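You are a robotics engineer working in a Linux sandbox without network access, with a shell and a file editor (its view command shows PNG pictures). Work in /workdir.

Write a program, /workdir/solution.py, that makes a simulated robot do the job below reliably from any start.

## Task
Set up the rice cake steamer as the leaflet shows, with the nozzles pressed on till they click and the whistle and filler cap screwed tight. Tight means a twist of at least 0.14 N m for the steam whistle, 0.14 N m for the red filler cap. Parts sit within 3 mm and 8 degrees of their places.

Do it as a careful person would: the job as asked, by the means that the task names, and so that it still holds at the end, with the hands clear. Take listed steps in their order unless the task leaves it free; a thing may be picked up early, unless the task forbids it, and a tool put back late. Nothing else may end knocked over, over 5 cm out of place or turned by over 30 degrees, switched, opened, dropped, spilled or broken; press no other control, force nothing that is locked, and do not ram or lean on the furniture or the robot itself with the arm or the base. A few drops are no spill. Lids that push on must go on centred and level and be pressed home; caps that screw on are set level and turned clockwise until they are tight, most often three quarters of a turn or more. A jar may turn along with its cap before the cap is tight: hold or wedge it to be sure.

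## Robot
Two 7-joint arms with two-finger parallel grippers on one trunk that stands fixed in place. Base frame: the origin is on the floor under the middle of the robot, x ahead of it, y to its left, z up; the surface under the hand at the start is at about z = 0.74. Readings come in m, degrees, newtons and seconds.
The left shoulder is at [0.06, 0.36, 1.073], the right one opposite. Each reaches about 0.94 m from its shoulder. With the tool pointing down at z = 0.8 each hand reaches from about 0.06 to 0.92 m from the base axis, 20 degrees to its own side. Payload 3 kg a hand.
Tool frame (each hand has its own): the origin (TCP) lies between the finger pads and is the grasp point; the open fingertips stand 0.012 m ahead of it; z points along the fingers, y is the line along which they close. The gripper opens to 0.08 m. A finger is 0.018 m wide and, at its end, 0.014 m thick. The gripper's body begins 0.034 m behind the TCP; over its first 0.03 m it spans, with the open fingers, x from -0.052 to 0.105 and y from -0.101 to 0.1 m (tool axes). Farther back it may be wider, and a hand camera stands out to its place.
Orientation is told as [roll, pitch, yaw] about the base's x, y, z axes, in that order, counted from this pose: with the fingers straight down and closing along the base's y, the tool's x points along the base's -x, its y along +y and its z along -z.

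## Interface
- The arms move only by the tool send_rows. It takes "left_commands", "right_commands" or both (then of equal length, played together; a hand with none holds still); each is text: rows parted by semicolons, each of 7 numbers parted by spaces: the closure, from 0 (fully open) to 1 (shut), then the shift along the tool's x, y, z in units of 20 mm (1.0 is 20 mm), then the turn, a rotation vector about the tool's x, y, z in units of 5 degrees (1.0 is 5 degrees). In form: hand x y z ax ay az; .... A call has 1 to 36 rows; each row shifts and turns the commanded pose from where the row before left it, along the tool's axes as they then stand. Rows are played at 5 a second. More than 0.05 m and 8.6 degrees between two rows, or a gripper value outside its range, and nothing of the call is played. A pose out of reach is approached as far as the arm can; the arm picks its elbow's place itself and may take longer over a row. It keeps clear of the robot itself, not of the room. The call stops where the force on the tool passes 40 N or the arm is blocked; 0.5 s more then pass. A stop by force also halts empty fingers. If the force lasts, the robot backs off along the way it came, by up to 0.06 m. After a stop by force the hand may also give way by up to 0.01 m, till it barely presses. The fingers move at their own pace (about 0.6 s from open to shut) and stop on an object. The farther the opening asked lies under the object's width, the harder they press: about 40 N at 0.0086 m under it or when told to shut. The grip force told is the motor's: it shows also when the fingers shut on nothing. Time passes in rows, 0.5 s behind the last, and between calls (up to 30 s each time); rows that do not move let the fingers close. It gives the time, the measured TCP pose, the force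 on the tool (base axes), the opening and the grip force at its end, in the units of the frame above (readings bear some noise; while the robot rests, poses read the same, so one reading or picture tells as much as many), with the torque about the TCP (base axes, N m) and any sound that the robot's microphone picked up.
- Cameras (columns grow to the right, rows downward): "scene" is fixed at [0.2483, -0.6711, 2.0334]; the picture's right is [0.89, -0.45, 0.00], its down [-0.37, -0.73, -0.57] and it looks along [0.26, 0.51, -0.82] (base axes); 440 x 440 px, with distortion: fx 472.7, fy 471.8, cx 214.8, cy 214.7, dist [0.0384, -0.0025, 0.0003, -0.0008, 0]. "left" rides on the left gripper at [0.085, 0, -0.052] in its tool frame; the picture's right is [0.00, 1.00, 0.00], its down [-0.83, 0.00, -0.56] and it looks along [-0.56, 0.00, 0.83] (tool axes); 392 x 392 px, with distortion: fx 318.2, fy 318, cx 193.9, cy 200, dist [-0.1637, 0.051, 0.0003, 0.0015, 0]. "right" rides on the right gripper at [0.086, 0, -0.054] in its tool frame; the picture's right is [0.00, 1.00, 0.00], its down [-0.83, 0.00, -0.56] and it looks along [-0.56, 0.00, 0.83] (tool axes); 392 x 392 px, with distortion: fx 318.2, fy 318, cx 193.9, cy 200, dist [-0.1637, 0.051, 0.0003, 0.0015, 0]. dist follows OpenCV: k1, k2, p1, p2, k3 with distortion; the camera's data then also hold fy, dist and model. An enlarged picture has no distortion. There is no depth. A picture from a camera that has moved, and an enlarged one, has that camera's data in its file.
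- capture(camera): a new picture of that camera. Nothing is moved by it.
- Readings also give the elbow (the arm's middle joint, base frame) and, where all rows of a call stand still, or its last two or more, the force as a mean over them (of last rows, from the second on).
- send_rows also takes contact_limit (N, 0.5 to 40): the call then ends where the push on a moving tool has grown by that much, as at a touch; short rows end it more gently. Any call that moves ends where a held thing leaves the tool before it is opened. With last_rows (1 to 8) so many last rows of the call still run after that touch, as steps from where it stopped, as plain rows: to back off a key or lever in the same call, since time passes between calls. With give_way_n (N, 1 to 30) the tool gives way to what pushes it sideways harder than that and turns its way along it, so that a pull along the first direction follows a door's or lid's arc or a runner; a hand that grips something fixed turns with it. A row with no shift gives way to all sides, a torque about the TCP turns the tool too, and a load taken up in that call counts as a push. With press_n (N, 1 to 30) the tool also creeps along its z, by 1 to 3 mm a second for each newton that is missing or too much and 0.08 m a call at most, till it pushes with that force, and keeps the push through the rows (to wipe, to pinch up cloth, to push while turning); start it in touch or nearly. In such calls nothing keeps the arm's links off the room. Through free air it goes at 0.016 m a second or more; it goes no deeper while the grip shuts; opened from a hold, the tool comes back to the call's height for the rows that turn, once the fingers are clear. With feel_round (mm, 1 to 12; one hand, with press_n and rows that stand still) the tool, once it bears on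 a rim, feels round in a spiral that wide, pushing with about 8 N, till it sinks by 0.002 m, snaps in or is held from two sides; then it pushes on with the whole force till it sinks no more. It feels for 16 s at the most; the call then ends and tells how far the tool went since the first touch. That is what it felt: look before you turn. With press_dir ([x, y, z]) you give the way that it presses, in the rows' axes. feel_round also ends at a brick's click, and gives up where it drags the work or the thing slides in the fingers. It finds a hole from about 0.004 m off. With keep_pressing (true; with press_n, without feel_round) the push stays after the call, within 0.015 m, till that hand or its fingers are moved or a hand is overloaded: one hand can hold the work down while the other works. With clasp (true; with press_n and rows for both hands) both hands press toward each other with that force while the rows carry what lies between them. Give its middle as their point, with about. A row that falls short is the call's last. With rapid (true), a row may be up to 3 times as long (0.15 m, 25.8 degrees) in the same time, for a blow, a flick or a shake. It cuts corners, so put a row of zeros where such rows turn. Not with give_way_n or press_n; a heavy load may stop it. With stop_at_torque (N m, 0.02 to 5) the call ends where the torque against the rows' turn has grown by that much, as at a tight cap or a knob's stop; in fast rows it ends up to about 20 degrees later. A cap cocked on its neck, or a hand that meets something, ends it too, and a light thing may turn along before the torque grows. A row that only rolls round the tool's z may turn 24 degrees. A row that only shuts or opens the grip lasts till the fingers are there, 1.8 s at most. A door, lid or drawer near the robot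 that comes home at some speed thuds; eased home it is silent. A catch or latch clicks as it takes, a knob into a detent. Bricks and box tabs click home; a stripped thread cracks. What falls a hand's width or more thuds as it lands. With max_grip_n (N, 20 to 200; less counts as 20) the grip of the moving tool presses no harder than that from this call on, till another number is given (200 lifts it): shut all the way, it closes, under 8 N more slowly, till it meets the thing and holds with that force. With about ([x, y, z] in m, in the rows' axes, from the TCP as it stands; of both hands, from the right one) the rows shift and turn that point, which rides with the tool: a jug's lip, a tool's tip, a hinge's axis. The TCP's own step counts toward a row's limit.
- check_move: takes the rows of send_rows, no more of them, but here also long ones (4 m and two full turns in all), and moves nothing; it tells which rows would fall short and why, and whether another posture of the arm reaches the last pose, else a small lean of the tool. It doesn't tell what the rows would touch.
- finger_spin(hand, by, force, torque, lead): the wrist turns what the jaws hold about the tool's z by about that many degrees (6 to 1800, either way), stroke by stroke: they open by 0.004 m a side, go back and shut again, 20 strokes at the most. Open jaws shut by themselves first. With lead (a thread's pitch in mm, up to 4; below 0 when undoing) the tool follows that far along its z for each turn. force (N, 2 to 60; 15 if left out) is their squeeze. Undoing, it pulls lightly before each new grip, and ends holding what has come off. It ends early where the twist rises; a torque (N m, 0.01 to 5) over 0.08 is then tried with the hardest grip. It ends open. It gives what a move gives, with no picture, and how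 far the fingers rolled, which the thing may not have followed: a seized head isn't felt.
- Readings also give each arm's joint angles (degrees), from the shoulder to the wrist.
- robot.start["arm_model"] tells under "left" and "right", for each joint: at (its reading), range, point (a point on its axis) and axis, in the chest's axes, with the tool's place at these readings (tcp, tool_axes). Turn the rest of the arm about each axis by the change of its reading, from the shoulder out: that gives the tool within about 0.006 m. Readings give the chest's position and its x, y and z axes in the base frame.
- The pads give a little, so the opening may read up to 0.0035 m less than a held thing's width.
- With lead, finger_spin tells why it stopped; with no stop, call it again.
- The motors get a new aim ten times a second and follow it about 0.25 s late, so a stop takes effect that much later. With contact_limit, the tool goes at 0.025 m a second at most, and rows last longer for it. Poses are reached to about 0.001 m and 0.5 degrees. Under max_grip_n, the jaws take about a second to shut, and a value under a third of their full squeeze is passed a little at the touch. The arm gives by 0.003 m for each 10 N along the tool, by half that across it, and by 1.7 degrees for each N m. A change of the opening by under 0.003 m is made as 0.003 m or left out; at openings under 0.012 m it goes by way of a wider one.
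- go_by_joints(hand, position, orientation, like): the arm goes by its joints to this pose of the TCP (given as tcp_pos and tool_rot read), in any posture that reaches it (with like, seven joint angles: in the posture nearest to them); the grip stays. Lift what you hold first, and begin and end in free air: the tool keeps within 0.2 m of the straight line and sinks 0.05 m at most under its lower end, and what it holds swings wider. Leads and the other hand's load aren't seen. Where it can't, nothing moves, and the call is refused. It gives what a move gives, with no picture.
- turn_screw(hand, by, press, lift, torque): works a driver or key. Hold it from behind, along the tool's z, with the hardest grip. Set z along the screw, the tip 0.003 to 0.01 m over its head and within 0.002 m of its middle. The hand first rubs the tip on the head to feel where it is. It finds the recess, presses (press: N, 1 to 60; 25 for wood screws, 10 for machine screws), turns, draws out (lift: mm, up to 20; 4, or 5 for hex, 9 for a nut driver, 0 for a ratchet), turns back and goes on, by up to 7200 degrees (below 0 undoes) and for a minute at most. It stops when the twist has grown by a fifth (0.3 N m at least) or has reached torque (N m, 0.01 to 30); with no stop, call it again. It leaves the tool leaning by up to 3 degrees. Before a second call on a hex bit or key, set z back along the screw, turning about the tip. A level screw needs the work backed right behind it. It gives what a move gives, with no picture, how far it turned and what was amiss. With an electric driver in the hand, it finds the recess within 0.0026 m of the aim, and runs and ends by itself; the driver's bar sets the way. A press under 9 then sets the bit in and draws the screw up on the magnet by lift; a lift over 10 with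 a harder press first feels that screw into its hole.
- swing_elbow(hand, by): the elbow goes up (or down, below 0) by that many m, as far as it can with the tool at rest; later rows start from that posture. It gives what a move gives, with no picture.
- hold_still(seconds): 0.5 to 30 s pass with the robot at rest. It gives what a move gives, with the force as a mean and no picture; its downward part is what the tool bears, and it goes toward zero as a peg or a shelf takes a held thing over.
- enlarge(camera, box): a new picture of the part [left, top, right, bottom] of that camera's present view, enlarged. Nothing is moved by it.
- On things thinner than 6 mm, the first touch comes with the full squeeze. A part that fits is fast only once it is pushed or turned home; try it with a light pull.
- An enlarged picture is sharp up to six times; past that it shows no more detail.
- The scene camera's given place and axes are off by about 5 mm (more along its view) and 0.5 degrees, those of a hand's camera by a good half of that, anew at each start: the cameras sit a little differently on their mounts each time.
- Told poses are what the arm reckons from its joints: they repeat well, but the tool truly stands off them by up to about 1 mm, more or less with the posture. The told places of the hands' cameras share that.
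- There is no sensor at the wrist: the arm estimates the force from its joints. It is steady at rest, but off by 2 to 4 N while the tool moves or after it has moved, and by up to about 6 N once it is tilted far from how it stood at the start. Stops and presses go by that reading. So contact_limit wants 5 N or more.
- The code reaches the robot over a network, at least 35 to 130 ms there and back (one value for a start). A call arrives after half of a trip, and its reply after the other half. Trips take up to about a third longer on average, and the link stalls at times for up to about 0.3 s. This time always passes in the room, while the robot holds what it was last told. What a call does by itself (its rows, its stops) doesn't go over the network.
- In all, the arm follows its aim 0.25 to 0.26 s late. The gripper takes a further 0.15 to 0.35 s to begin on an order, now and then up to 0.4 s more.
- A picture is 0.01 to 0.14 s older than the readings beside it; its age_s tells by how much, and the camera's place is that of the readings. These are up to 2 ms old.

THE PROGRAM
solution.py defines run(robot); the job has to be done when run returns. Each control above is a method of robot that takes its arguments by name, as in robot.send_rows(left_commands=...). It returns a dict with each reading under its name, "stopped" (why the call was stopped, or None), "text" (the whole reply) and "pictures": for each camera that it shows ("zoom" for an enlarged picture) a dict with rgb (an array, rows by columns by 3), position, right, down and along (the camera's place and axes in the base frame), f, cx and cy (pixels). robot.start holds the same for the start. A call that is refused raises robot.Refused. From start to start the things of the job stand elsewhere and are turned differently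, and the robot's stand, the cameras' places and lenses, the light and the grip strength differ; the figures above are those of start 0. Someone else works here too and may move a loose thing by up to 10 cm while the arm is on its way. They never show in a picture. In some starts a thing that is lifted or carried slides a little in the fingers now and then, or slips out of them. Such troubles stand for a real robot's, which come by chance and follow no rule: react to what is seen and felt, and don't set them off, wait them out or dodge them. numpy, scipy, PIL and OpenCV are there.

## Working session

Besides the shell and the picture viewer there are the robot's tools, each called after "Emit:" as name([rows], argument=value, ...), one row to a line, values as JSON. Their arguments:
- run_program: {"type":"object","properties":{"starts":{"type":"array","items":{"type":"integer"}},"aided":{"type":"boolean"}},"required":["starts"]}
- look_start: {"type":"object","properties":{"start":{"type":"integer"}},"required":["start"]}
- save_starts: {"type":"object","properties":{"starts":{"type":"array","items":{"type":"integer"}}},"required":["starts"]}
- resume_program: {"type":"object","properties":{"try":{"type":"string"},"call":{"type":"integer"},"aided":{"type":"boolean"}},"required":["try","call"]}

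Start 0 reads:
time: 0.0
left_tcp_pos: [0.5001, 0.2032, 1.0606]
left_tool_rot: [-0.1, 0.2, 0.0]
left_wrist_force: [0.0, 0.0, 0.0]
left_moment: [0.0, 0.0, 0.0]
left_gripper_width: 0.0799
left_gripper_force: 0.1
left_joint angles: [12.8, -13.0, 6.5, 134.6, 1.8, 58.5, 18.2]
left_elbow: [0.0661, 0.349, 1.3992]
right_tcp_pos: [0.4853, -0.1823, 1.098]
right_tool_rot: [0.0, 0.0, 0.0]
right_wrist_force: [0.0, 0.0, 0.0]
right_moment: [0.0, 0.0, 0.0]
right_gripper_width: 0.0799
right_gripper_force: 0.1
right_joint angles: [12.9, -16.3, 9.1, 132.1, 2.8, 64.0, 20.4]
right_elbow: [0.047, -0.3499, 1.399]
chest position: [-0.0001, -0.0001, 1.073]
chest axes: [[1.0, 0.0, 0.0], [0.0, 1.0, 0.0], [0.0, 0.0, 1.0]]
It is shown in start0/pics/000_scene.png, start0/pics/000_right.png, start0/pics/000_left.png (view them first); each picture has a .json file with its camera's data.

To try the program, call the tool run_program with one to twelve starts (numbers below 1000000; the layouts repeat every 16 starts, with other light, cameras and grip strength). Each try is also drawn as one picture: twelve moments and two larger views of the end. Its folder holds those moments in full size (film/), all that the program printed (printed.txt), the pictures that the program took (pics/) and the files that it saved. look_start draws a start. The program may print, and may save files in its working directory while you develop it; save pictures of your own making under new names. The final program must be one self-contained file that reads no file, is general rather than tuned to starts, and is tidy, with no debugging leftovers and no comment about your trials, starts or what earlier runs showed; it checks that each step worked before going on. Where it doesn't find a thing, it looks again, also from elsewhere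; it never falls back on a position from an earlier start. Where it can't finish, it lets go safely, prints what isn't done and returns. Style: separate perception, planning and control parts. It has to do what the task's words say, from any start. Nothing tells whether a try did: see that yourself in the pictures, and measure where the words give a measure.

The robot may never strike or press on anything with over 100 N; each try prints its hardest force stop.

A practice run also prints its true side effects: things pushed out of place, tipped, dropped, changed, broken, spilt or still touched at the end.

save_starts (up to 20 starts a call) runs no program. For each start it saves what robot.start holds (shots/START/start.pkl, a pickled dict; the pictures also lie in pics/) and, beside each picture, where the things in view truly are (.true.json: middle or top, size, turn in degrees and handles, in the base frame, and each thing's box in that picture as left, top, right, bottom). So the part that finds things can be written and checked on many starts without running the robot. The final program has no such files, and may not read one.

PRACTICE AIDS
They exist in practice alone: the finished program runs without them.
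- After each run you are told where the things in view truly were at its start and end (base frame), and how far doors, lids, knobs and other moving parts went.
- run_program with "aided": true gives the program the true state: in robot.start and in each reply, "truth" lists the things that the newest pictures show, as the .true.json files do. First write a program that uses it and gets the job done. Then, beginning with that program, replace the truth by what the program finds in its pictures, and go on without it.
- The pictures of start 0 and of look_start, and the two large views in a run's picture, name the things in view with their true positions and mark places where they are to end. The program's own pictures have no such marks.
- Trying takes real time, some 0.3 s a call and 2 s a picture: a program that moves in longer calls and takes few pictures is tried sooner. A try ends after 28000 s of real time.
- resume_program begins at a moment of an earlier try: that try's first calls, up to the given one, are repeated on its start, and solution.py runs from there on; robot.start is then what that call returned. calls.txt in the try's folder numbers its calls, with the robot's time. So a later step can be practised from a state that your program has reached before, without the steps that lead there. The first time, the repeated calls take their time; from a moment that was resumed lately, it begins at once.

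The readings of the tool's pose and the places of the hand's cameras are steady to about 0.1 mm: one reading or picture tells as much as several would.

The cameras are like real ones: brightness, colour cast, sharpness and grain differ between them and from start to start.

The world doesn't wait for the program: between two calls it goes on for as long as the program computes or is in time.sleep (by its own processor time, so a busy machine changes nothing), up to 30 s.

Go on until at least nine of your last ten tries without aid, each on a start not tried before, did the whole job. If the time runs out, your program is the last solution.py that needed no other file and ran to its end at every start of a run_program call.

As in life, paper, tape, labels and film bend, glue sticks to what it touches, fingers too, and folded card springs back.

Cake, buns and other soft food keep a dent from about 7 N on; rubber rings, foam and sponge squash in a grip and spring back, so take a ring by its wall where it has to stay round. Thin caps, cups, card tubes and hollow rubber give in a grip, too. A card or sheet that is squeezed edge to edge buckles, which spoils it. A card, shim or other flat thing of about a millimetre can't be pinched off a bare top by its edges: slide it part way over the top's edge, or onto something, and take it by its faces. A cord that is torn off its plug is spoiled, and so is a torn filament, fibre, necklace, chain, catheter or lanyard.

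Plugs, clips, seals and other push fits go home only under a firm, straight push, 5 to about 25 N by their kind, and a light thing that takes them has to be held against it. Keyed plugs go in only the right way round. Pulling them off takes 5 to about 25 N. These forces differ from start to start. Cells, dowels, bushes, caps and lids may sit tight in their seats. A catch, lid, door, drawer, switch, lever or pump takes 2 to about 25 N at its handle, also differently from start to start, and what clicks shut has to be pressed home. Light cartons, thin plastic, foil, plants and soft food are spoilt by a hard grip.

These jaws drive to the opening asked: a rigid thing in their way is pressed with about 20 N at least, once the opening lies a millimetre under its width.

```bash
cd /workdir; ls -laR . | head -50; cat start0/pics/*.json; nproc; free -g; python3 -c "import cv2, scipy, numpy; print(cv2.__version__, scipy.__version__, numpy.__version__)"; pip list 2>/dev/null
```

```text
.:
total 16
drwxr-xr-x  4 agent agent 4096 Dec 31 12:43 .
drwxr-xr-x 22 root  root  4096 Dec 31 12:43 ..
drwxr-xr-x  2 agent agent 4096 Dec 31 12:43 pics
drwxr-xr-x  3 agent agent 4096 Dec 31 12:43 start0

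./pics:
total 8
drwxr-xr-x 2 agent agent 4096 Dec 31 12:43 .
drwxr-xr-x 4 agent agent 4096 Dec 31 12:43 ..

./start0:
total 12
drwxr-xr-x 3 agent agent 4096 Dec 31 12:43 .
drwxr-xr-x 4 agent agent 4096 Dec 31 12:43 ..
drwxr-xr-x 2 agent agent 4096 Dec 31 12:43 pics

./start0/pics:
total 712
drwxr-xr-x 2 agent agent   4096 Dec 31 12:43 .
drwxr-xr-x 3 agent agent   4096 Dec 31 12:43 ..
-rw-r--r-- 1 agent agent    273 Jan  1  1970 000_left.json
-rw-r--r-- 1 agent agent 203153 Jan  1  1970 000_left.png
-rw-r--r-- 1 agent agent    275 Jan  1  1970 000_right.json
-rw-r--r-- 1 agent agent 208238 Jan  1  1970 000_right.png
-rw-r--r-- 1 agent agent    278 Jan  1  1970 000_scene.json
-rw-r--r-- 1 agent agent 292019 Jan  1  1970 000_scene.png
{"position": [0.4156, 0.2029, 1.1129], "right": [-0.0001, 1.0, -0.0016], "down": [0.8284, 0.001, 0.5601], "along": [0.5601, -0.0013, -0.8284], "f": 318.2, "cx": 193.9, "cy": 200.0, "fy": 318.0, "dist": [-0.1637, 0.051, 0.0003, 0.0015, 0], "model": "radial", "age_s": 0.047}{"position": [0.3992, -0.1828, 1.1525], "right": [-0.0003, 1.0, -0.0004], "down": [0.8268, 0.0004, 0.5626], "along": [0.5626, -0.0002, -0.8268], "f": 318.2, "cx": 193.9, "cy": 200.0, "fy": 318.0, "dist": [-0.1637, 0.051, 0.0003, 0.0015, 0], "model": "radial", "age_s": 0.048}{"position": [0.2483, -0.6711, 2.0334], "right": [0.8945, -0.4471, 0.0], "down": [-0.3663, -0.7329, -0.5733], "along": [0.2563, 0.5128, -0.8193], "f": 472.7, "cx": 214.8, "cy": 214.7, "fy": 471.8, "dist": [0.0384, -0.0025, 0.0003, -0.0008, 0], "model": "radial", "age_s": 0.026}2
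               total        used        free      shared  buff/cache   available
Mem:               3           0           3           0           0           3
Swap:              0           0           0
4.12.0 1.16.1 2.3.5
```

View /workdir/start0/pics/000_scene.png

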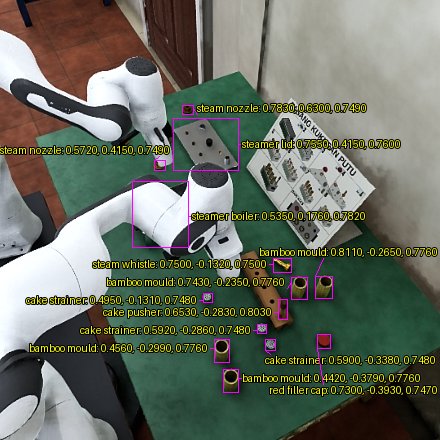

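View /workdir/start0/pics/000_right.png

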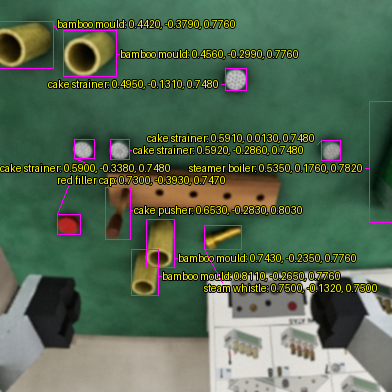

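View /workdir/start0/pics/000_left.png

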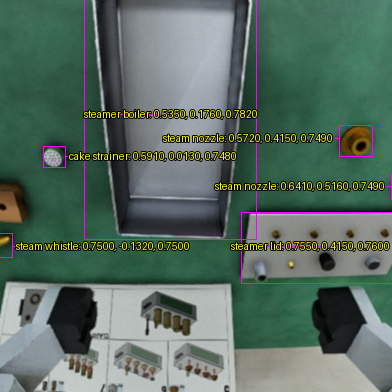

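Emit:
save_starts(starts=[0,1,2,3,4,5,6,7,8,9,10,11,12,13,14,15])

```text
shots/0: start.pkl, pics/000_scene.true.json, pics/000_right.true.json, pics/000_left.true.json
shots/1: start.pkl, pics/000_scene.true.json, pics/000_right.true.json, pics/000_left.true.json
shots/2: start.pkl, pics/000_scene.true.json, pics/000_right.true.json, pics/000_left.true.json
shots/3: start.pkl, pics/000_scene.true.json, pics/000_right.true.json, pics/000_left.true.json
shots/4: start.pkl, pics/000_scene.true.json, pics/000_right.true.json, pics/000_left.true.json
shots/5: start.pkl, pics/000_scene.true.json, pics/000_right.true.json, pics/000_left.true.json
shots/6: start.pkl, pics/000_scene.true.json, pics/000_right.true.json, pics/000_left.true.json
shots/7: start.pkl, pics/000_scene.true.json, pics/000_right.true.json, pics/000_left.true.json
shots/8: start.pkl, pics/000_scene.true.json, pics/000_right.true.json, pics/000_left.true.json
shots/9: start.pkl, pics/000_scene.true.json, pics/000_right.true.json, pics/000_left.true.json
shots/10: start.pkl, pics/000_scene.true.json, pics/000_right.true.json, pics/000_left.true.json
shots/11: start.pkl, pics/000_scene.true.json, pics/000_right.true.json, pics/000_left.true.json
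shots/12: start.pkl, pics/000_scene.true.json, pics/000_right.true.json, pics/000_left.true.json
shots/13: start.pkl, pics/000_scene.true.json, pics/000_right.true.json, pics/000_left.true.json
shots/14: start.pkl, pics/000_scene.true.json, pics/000_right.true.json, pics/000_left.true.json
shots/15: start.pkl, pics/000_scene.true.json, pics/000_right.true.json, pics/000_left.true.json
```

```bash
cd /workdir; cat > solution.py <<'EOF'
import numpy as np, pickle
def run(robot):
    print(robot.start.keys())
    print(robot.start['text'])
    print(robot.start.get('truth'))
    r=robot.enlarge(camera='scene', box=[240,100,390,250])
    print(r.keys(), r['text'], r['pictures']['zoom']['rgb'].shape)
    r=robot.enlarge(camera='scene', box=[250,110,325,185])
    r=robot.enlarge(camera='scene', box=[290,150,365,225])
    r=robot.enlarge(camera='scene', box=[165,105,245,185])
    r=robot.enlarge(camera='scene', box=[235,240,335,340])
    r=robot.enlarge(camera='left', box=[240,180,392,332])
EOF
```

```text
(no output)
```

Emit:
run_program(starts=[0], aided=true)

```text
start 0: the program ran to its end; ended at 1 s after 6 calls; force stops 0; side effects: none; picture: runs/002_start0/film.png
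truly, at the start (base frame, m): steamer boiler middle [0.535, 0.176, 0.782], turned -2.0 degrees; steamer lid middle [0.755, 0.415, 0.76], turned -90.0 degrees; cake strainer middle [0.495, -0.131, 0.748], turned -65.0 degrees; bamboo mould middle [0.811, -0.265, 0.776], turned -147.0 degrees; cake strainer middle [0.592, -0.286, 0.748], turned 9.0 degrees; bamboo mould middle [0.456, -0.299, 0.776], turned -53.0 degrees; cake strainer middle [0.591, 0.013, 0.748], turned -149.0 degrees; bamboo mould middle [0.442, -0.379, 0.776], turned -153.0 degrees; cake strainer middle [0.59, -0.338, 0.748], turned 70.0 degrees; bamboo mould middle [0.743, -0.235, 0.776], turned -5.0 degrees; cake pusher middle [0.653, -0.283, 0.803], turned -93.0 degrees; steam nozzle middle [0.572, 0.415, 0.749], turned -160.0 degrees; steam nozzle middle [0.783, 0.63, 0.749], turned 122.0 degrees; steam nozzle middle [0.641, 0.516, 0.749], turned 113.0 degrees; steam whistle middle [0.75, -0.132, 0.75], turned 114.0 degrees; red filler cap middle [0.73, -0.393, 0.747], turned -40.0 degrees
truly, at the end (base frame, m): steamer boiler middle [0.535, 0.176, 0.782], turned -2.0 degrees; steamer lid middle [0.755, 0.415, 0.76], turned -90.0 degrees; cake strainer middle [0.495, -0.131, 0.748], turned -65.0 degrees; bamboo mould middle [0.811, -0.265, 0.776], turned -147.0 degrees; cake strainer middle [0.592, -0.286, 0.748], turned 9.0 degrees; bamboo mould middle [0.456, -0.299, 0.776], turned -53.0 degrees; cake strainer middle [0.591, 0.013, 0.748], turned -149.0 degrees; bamboo mould middle [0.442, -0.379, 0.776], turned -153.0 degrees; cake strainer middle [0.59, -0.338, 0.748], turned 70.0 degrees; bamboo mould middle [0.743, -0.235, 0.776], turned -5.0 degrees; cake pusher middle [0.653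, -0.283, 0.803], turned -93.0 degrees; steam nozzle middle [0.572, 0.415, 0.749], turned -160.0 degrees; steam nozzle middle [0.783, 0.63, 0.749], turned 122.0 degrees; steam nozzle middle [0.641, 0.516, 0.749], turned 113.0 degrees; steam whistle middle [0.75, -0.132, 0.75], turned 114.0 degrees; red filler cap middle [0.73, -0.393, 0.747], turned -40.0 degrees
.0], [0.0, 0.0, 1.0]]
[{'name': 'steamer boiler', 'centre': [0.535, 0.176, 0.782], 'size': [0.296, 0.134, 0.085], 'yaw': -2.0, 'tilt': 0, 'foot_top_z': [0.74, 0.825]}, {'name': 'steamer lid', 'centre': [0.755, 0.415, 0.76], 'size': [0.268, 0.138, 0.041], 'yaw': -90.0, 'tilt': 0, 'foot_top_z': [0.74, 0.781]}, {'name': 'cake strainer', 'centre': [0.495, -0.131, 0.748], 'size': [0.026, 0.026, 0.017], 'yaw': -65.0, 'tilt': 0, 'foot_top_z': [0.74, 0.757]}, {'name': 'bamboo mould', 'centre': [0.811, -0.265, 0.776], 'size': [0.038, 0.038, 0.072], 'yaw': -147.0, 'tilt': 0, 'foot_top_z': [0.74, 0.812]}, {'name': 'cake strainer', 'centre': [0.592, -0.286, 0.748], 'size': [0.026, 0.026, 0.017], 'yaw': 9.0, 'tilt': 0, 'foot_top_z': [0.74, 0.757]}, {'name': 'bamboo mould', 'centre': [0.456, -0.299, 0.776], 'size': [0.038, 0.038, 0.072], 'yaw': -53.0, 'tilt': 0, 'foot_top_z': [0.74, 0.812]}, {'name': 'cake strainer', 'centre': [0.591, 0.013, 0.748], 'size': [0.026, 0.026, 0.017], 'yaw': -149.0, 'tilt': 0, 'foot_top_z': [0.74, 0.757]}, {'name': 'bamboo mould', 'centre': [0.442, -0.379, 0.776], 'size': [0.038, 0.038, 0.072], 'yaw': -153.0, 'tilt': 0, 'foot_top_z': [0.74, 0.812]}, {'name': 'cake strainer', 'centre': [0.59, -0.338, 0.748], 'size': [0.026, 0.026, 0.017], 'yaw': 70.0, 'tilt': 0, 'foot_top_z': [0.74, 0.757]}, {'name': 'bamboo mould', 'centre': [0.743, -0.235, 0.776], 'size': [0.038, 0.038, 0.072], 'yaw': -5.0, 'tilt':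 0, 'foot_top_z': [0.74, 0.812]}, {'name': 'cake pusher', 'centre': [0.653, -0.283, 0.803], 'size': [0.018, 0.018, 0.118], 'yaw': -93.0, 'tilt': 0, 'foot_top_z': [0.744, 0.862]}, {'name': 'steam nozzle', 'centre': [0.572, 0.415, 0.749], 'size': [0.042, 0.042, 0.019], 'yaw': -160.0, 'tilt': 0, 'foot_top_z': [0.74, 0.759]}, {'name': 'steam nozzle', 'centre': [0.783, 0.63, 0.749], 'size': [0.042, 0.042, 0.019], 'yaw': 122.0, 'tilt': 0, 'foot_top_z': [0.74, 0.759]}, {'name': 'steam nozzle', 'centre': [0.641, 0.516, 0.749], 'size': [0.042, 0.042, 0.019], 'yaw': 113.0, 'tilt': 0, 'foot_top_z': [0.74, 0.759]}, {'name': 'steam whistle', 'centre': [0.75, -0.132, 0.75], 'size': [0.025, 0.025, 0.06], 'yaw': 114.0, 'tilt': 97, 'foot_top_z': [0.734, 0.766]}, {'name': 'red filler cap', 'centre': [0.73, -0.393, 0.747], 'size': [0.033, 0.033, 0.014], 'yaw': -40.0, 'tilt': 0, 'foot_top_z': [0.74, 0.754]}]
dict_keys(['stopped', 'text', '2.93 times; it has an f, cx and cy of its own', 'truth', 'pictures']) 2.93 times; it has an f, cx and cy of its own (440, 440, 3)
```

```bash
cd /workdir; ls -R runs | head -50; head -c 3000 runs/002_start0/printed.txt; cat runs/002_start0/calls.txt; cat shots/0/pics/000_scene.true.json | head -c 1500; python3 -c "
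import pickle
d=pickle.load(open('shots/0/start.pkl','rb'))
print(d.keys()); print(d['arm_model']); print({k:v for k,v in d['pictures']['left'].items() if k!='rgb'})"
```

```text
runs:
002_start0

runs/002_start0:
calls.txt
film
film.png
pics
printed.txt
solution.py

runs/002_start0/film:
00_0s.png
01_0s.png
02_0s.png
03_0s.png
04_0s.png
05_0s.png
06_1s.png
07_1s.png
08_1s.png
09_1s.png
10_1s.png
11_1s.png

runs/002_start0/pics:
000_left.json
000_left.png
000_right.json
000_right.png
000_scene.json
000_scene.png
001_zoom.json
001_zoom.png
002_zoom.json
002_zoom.png
003_zoom.json
003_zoom.png
004_zoom.json
004_zoom.png
005_zoom.json
005_zoom.png
006_zoom.json
006_zoom.png
dict_keys(['stopped', 'text', 'time', 'left_tcp_pos', 'left_tool_rot', 'left_wrist_force', 'left_moment', 'left_gripper_width', 'left_gripper_force', 'left_joint angles', 'left_elbow', 'right_tcp_pos', 'right_tool_rot', 'right_wrist_force', 'right_moment', 'right_gripper_width', 'right_gripper_force', 'right_joint angles', 'right_elbow', 'chest position', 'chest axes', 'truth', 'pictures', 'arm_model'])
time: 0.0
left_tcp_pos: [0.5001, 0.2032, 1.0606]
left_tool_rot: [-0.1, 0.2, 0.0]
left_wrist_force: [0.0, 0.0, 0.0]
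left_moment: [0.0, 0.0, 0.0]
left_gripper_width: 0.0799
left_gripper_force: 0.1
left_joint angles: [12.8, -13.0, 6.5, 134.6, 1.8, 58.5, 18.2]
left_elbow: [0.0661, 0.349, 1.3992]
right_tcp_pos: [0.4853, -0.1823, 1.098]
right_tool_rot: [0.0, 0.0, 0.0]
right_wrist_force: [0.0, 0.0, 0.0]
right_moment: [0.0, 0.0, 0.0]
right_gripper_width: 0.0799
right_gripper_force: 0.1
right_joint angles: [12.9, -16.3, 9.1, 132.1, 2.8, 64.0, 20.4]
right_elbow: [0.047, -0.3499, 1.399]
chest position: [-0.0001, -0.0001, 1.073]
chest axes: [[1.0, 0.0, 0.0], [0.0, 1.0, 0.0], [0.0, 0.0, 1.0]]
[{'name': 'steamer boiler', 'centre': [0.535, 0.176, 0.782], 'size': [0.296, 0.134, 0.085], 'yaw': -2.0, 'tilt': 0, 'foot_top_z': [0.74, 0.825]}, {'name': 'steamer lid', 'centre': [0.755, 0.415, 0.76], 'size': [0.268, 0.138, 0.041], 'yaw': -90.0, 'tilt': 0, 'foot_top_z': [0.74, 0.781]}, {'name': 'cake strainer', 'centre': [0.495, -0.131, 0.748], 'size': [0.026, 0.026, 0.017], 'yaw': -65.0, 'tilt': 0, 'foot_top_z': [0.74, 0.757]}, {'name': 'bamboo mould', 'centre': [0.811, -0.265, 0.776], 'size': [0.038, 0.038, 0.072], 'yaw': -147.0, 'tilt': 0, 'foot_top_z': [0.74, 0.812]}, {'name': 'cake strainer', 'centre': [0.592, -0.286, 0.748], 'size': [0.026, 0.026, 0.017], 'yaw': 9.0, 'tilt': 0, 'foot_top_z': [0.74, 0.757]}, {'name': 'bamboo mould', 'centre': [0.456, -0.299, 0.776], 'size': [0.038, 0.038, 0.072], 'yaw': -53.0, 'tilt': 0, 'foot_top_z': [0.74, 0.812]}, {'name': 'cake strainer', 'centre': [0.591, 0.013, 0.748], 'size': [0.026, 0.026, 0.017], 'yaw': -149.0, 'tilt': 0, 'foot_top_z': [0.74, 0.757]}, {'name': 'bamboo mould', 'centre': [0.442, -0.379, 0.776], 'size': [0.038, 0.038, 0.072], 'yaw': -153.0, 'tilt': 0, 'foot_top_z': [0.74, 0.812]}, {'name': 'cake strainer', 'centre': [0.59, -0.338, 0.748], 'size':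 [0.026, 0.026, 0.017], 'yaw': 70.0, 'tilt': 0, 'foot_top_z': [0.74, 0.757]}, {'name': 'bamboo mould', 'centre': [0.743, -0.235, 0.776], 'size': [0.038, 0.038, 0.072], 'yaw': -5.0, 'tilt': 0, 'foot_top_z': [0.74, 0.812]}, {'name': 'cake pusher', 'centre': [0.653, -0.283, 0.803], 'size': [0.018, 0.018, 0.118], 'yaw': -93.0, 'tilt': 0, 'foot_top_z': [0.744, 0.862]}, {'name': 'steam nozzle', 'centre': [0.572, 0.415, 0.749], 'size': [0.042, 0.042, 0.019], 'yaw': -160.0, 'tilt': 0, 'foot_top_z': [0.74, 0.759]}, {'name': 'steam nozzle', 'centre': [0.783, 0.63, 0.749], 'size': [0.042, 0.042, 0.019], 'yaw': 122.0, 'tilt': 0, 'foot_top_z': [0.74, 0.759]}, {'name': 'steam nozzle1 0.1 s enlarge
2 0.1 s enlarge
3 0.2 s enlarge
4 0.3 s enlarge
5 0.4 s enlarge
6 0.5 s enlarge
{"time_s": 0.0, "things": [{"name": "steamer boiler", "centre": [0.535, 0.176, 0.782], "size": [0.296, 0.134, 0.085], "yaw": -2.0, "tilt": 0, "foot_top_z": [0.74, 0.825], "box": [132, 181, 188, 247]}, {"name": "steamer lid", "centre": [0.755, 0.415, 0.76], "size": [0.268, 0.138, 0.041], "yaw": -90.0, "tilt": 0, "foot_top_z": [0.74, 0.781], "box": [173, 118, 238, 170]}, {"name": "cake strainer", "centre": [0.495, -0.131, 0.748], "size": [0.026, 0.026, 0.017], "yaw": -65.0, "tilt": 0, "foot_top_z": [0.74, 0.757], "box": [203, 293, 212, 302]}, {"name": "bamboo mould", "centre": [0.811, -0.265, 0.776], "size": [0.038, 0.038, 0.072], "yaw": -147.0, "tilt": 0, "foot_top_z": [0.74, 0.812], "box": [315, 276, 332, 298]}, {"name": "cake strainer", "centre": [0.592, -0.286, 0.748], "size": [0.026, 0.026, 0.017], "yaw": 9.0, "tilt": 0, "foot_top_z": [0.74, 0.757], "box": [257, 324, 266, 333]}, {"name": "bamboo mould", "centre": [0.456, -0.299, 0.776], "size": [0.038, 0.038, 0.072], "yaw": -53.0, "tilt": 0, "foot_top_z": [0.74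, 0.812], "box": [214, 339, 229, 362]}, {"name": "cake strainer", "centre": [0.591, 0.013, 0.748], "size": [0.026, 0.026, 0.017], "yaw": -149.0, "tilt": 0, "foot_top_z": [0.74, 0.757]}, {"name": "bamboo mould", "centre": [0.442, -0.379, 0.776], "size": [0.038, 0.038, 0.072], "yaw": -153.0, "tilt": 0, "foot_top_z": [0.74, 0.812], "box": [223, 369, 238, 392]}, {"name": "cake strainer", "centre": [0.59, -0.338, 0.748], "size": [0.026, 0.026, 0.017], "yaw": 70.0, "tilt":dict_keys(['stopped', 'text', 'time', 'left_tcp_pos', 'left_tool_rot', 'left_wrist_force', 'left_moment', 'left_gripper_width', 'left_gripper_force', 'left_joint angles', 'left_elbow', 'right_tcp_pos', 'right_tool_rot', 'right_wrist_force', 'right_moment', 'right_gripper_width', 'right_gripper_force', 'right_joint angles', 'right_elbow', 'chest position', 'chest axes', 'pictures', 'arm_model'])
{'left': {'at': [12.82, -13.01, 6.48, 134.64, 1.84, 58.45, 18.16], 'range': [[-164.0, 164.0], [-99.0, 99.0], [-164.0, 164.0], [6.0, 174.0], [-164.0, 164.0], [-33.0, 179.0], [-209.0, 119.0]], 'point': [[0.06, 0.36, 0.0], [0.06, 0.36, 0.0], [-0.0094, 0.3758, 0.3079], [0.0664, 0.349, 0.3263], [0.4171, 0.2308, 0.1947], [0.4171, 0.2308, 0.1947], [0.5004, 0.2033, 0.0875]], 'axis': [[0.0, 0.0, -1.0], [0.222, 0.9751, 0.0], [0.2196, -0.05, -0.9743], [0.3278, 0.9444, 0.0254], [-0.8081, 0.2663, 0.5254], [0.3119, 0.9501, -0.002], [0.0031, 0.001, 1.0]], 'slides': [False, False, False, False, False, False, False], 'tcp': [0.5001, 0.2032, -0.0125], 'tool_axes': [[-1.0, 0.0002, 0.0031], [0.0002, 1.0, -0.001], [-0.0031, -0.001, -1.0]]}, 'right': {'at': [12.91, -16.31, 9.08, 132.13, 2.83, 64.04, 20.41], 'range': [[-164.0, 164.0], [-99.0, 99.0], [-164.0, 164.0], [6.0, 174.0], [-164.0, 164.0], [-33.0, 179.0], [-209.0, 119.0]], 'point': [[0.06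, -0.36, 0.0], [0.06, -0.36, 0.0], [-0.0265, -0.3798, 0.3033], [0.0468, -0.3497, 0.3262], [0.4028, -0.213, 0.232], [0.4028, -0.213, 0.232], [0.4852, -0.1824, 0.125]], 'axis': [[0.0, 0.0, 1.0], [-0.2235, 0.9747, 0.0], [-0.2738, -0.0628, 0.9597], [-0.3682, 0.9287, -0.0443], [0.8426, 0.3132, -0.4381], [-0.3483, 0.9374, 0.0001], [-0.0004, 0.0, -1.0]], 'slides': [False, False, False, False, False, False, False], 'tcp': [0.4852, -0.1824, 0.025], 'tool_axes': [[-1.0, 0.0003, 0.0004], [0.0003, 1.0, 0.0], [-0.0004, 0.0, -1.0]]}}
{'position': array([0.4156, 0.2029, 1.1129]), 'right': array([-1.0e-04,  1.0e+00, -1.6e-03]), 'down': array([0.8284, 0.001 , 0.5601]), 'along': array([ 0.5601, -0.0013, -0.8284]), 'f': 318.2, 'cx': 193.9, 'cy': 200.0, 'fy': 318.0, 'dist': array([-0.1637,  0.051 ,  0.0003,  0.0015,  0.    ]), 'model': 'radial', 'age_s': 0.047}
```

```bash
cd /workdir; mkdir -p tmp; cat > mont.py <<'EOF'
import sys, cv2, numpy as np
def mont(files, out, cols=3, scale=1.0):
    ims=[cv2.imread(f) if isinstance(f,str) else f for f in files]
    h=max(i.shape[0] for i in ims); w=max(i.shape[1] for i in ims)
    rows=(len(ims)+cols-1)//cols
    M=np.zeros((rows*h,cols*w,3),np.uint8)
    for k,i in enumerate(ims):
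        i=i.copy()
        if isinstance(files[k],str):
            cv2.putText(i,'/'.join(files[k].split('/')[-3:]).replace('/pics',''),(2,12),0,0.4,(255,0,255),1)
        M[(k//cols)*h:(k//cols)*h+i.shape[0],(k%cols)*w:(k%cols)*w+i.shape[1]]=i
    if scale!=1: M=cv2.resize(M,None,fx=scale,fy=scale,interpolation=cv2.INTER_CUBIC if scale>1 else cv2.INTER_AREA)
    cv2.imwrite(out,M)
if __name__=='__main__':
    mont(sys.argv[4:],sys.argv[1],int(sys.argv[2]),float(sys.argv[3]))
EOF
python3 mont.py tmp/a.png 3 1.2 runs/002_start0/pics/*zoom.png; python3 mont.py tmp/b.png 4 1 $(for i in $(seq 0 15); do echo shots/$i/pics/000_scene.png; done)
```

```text
(no output)
```

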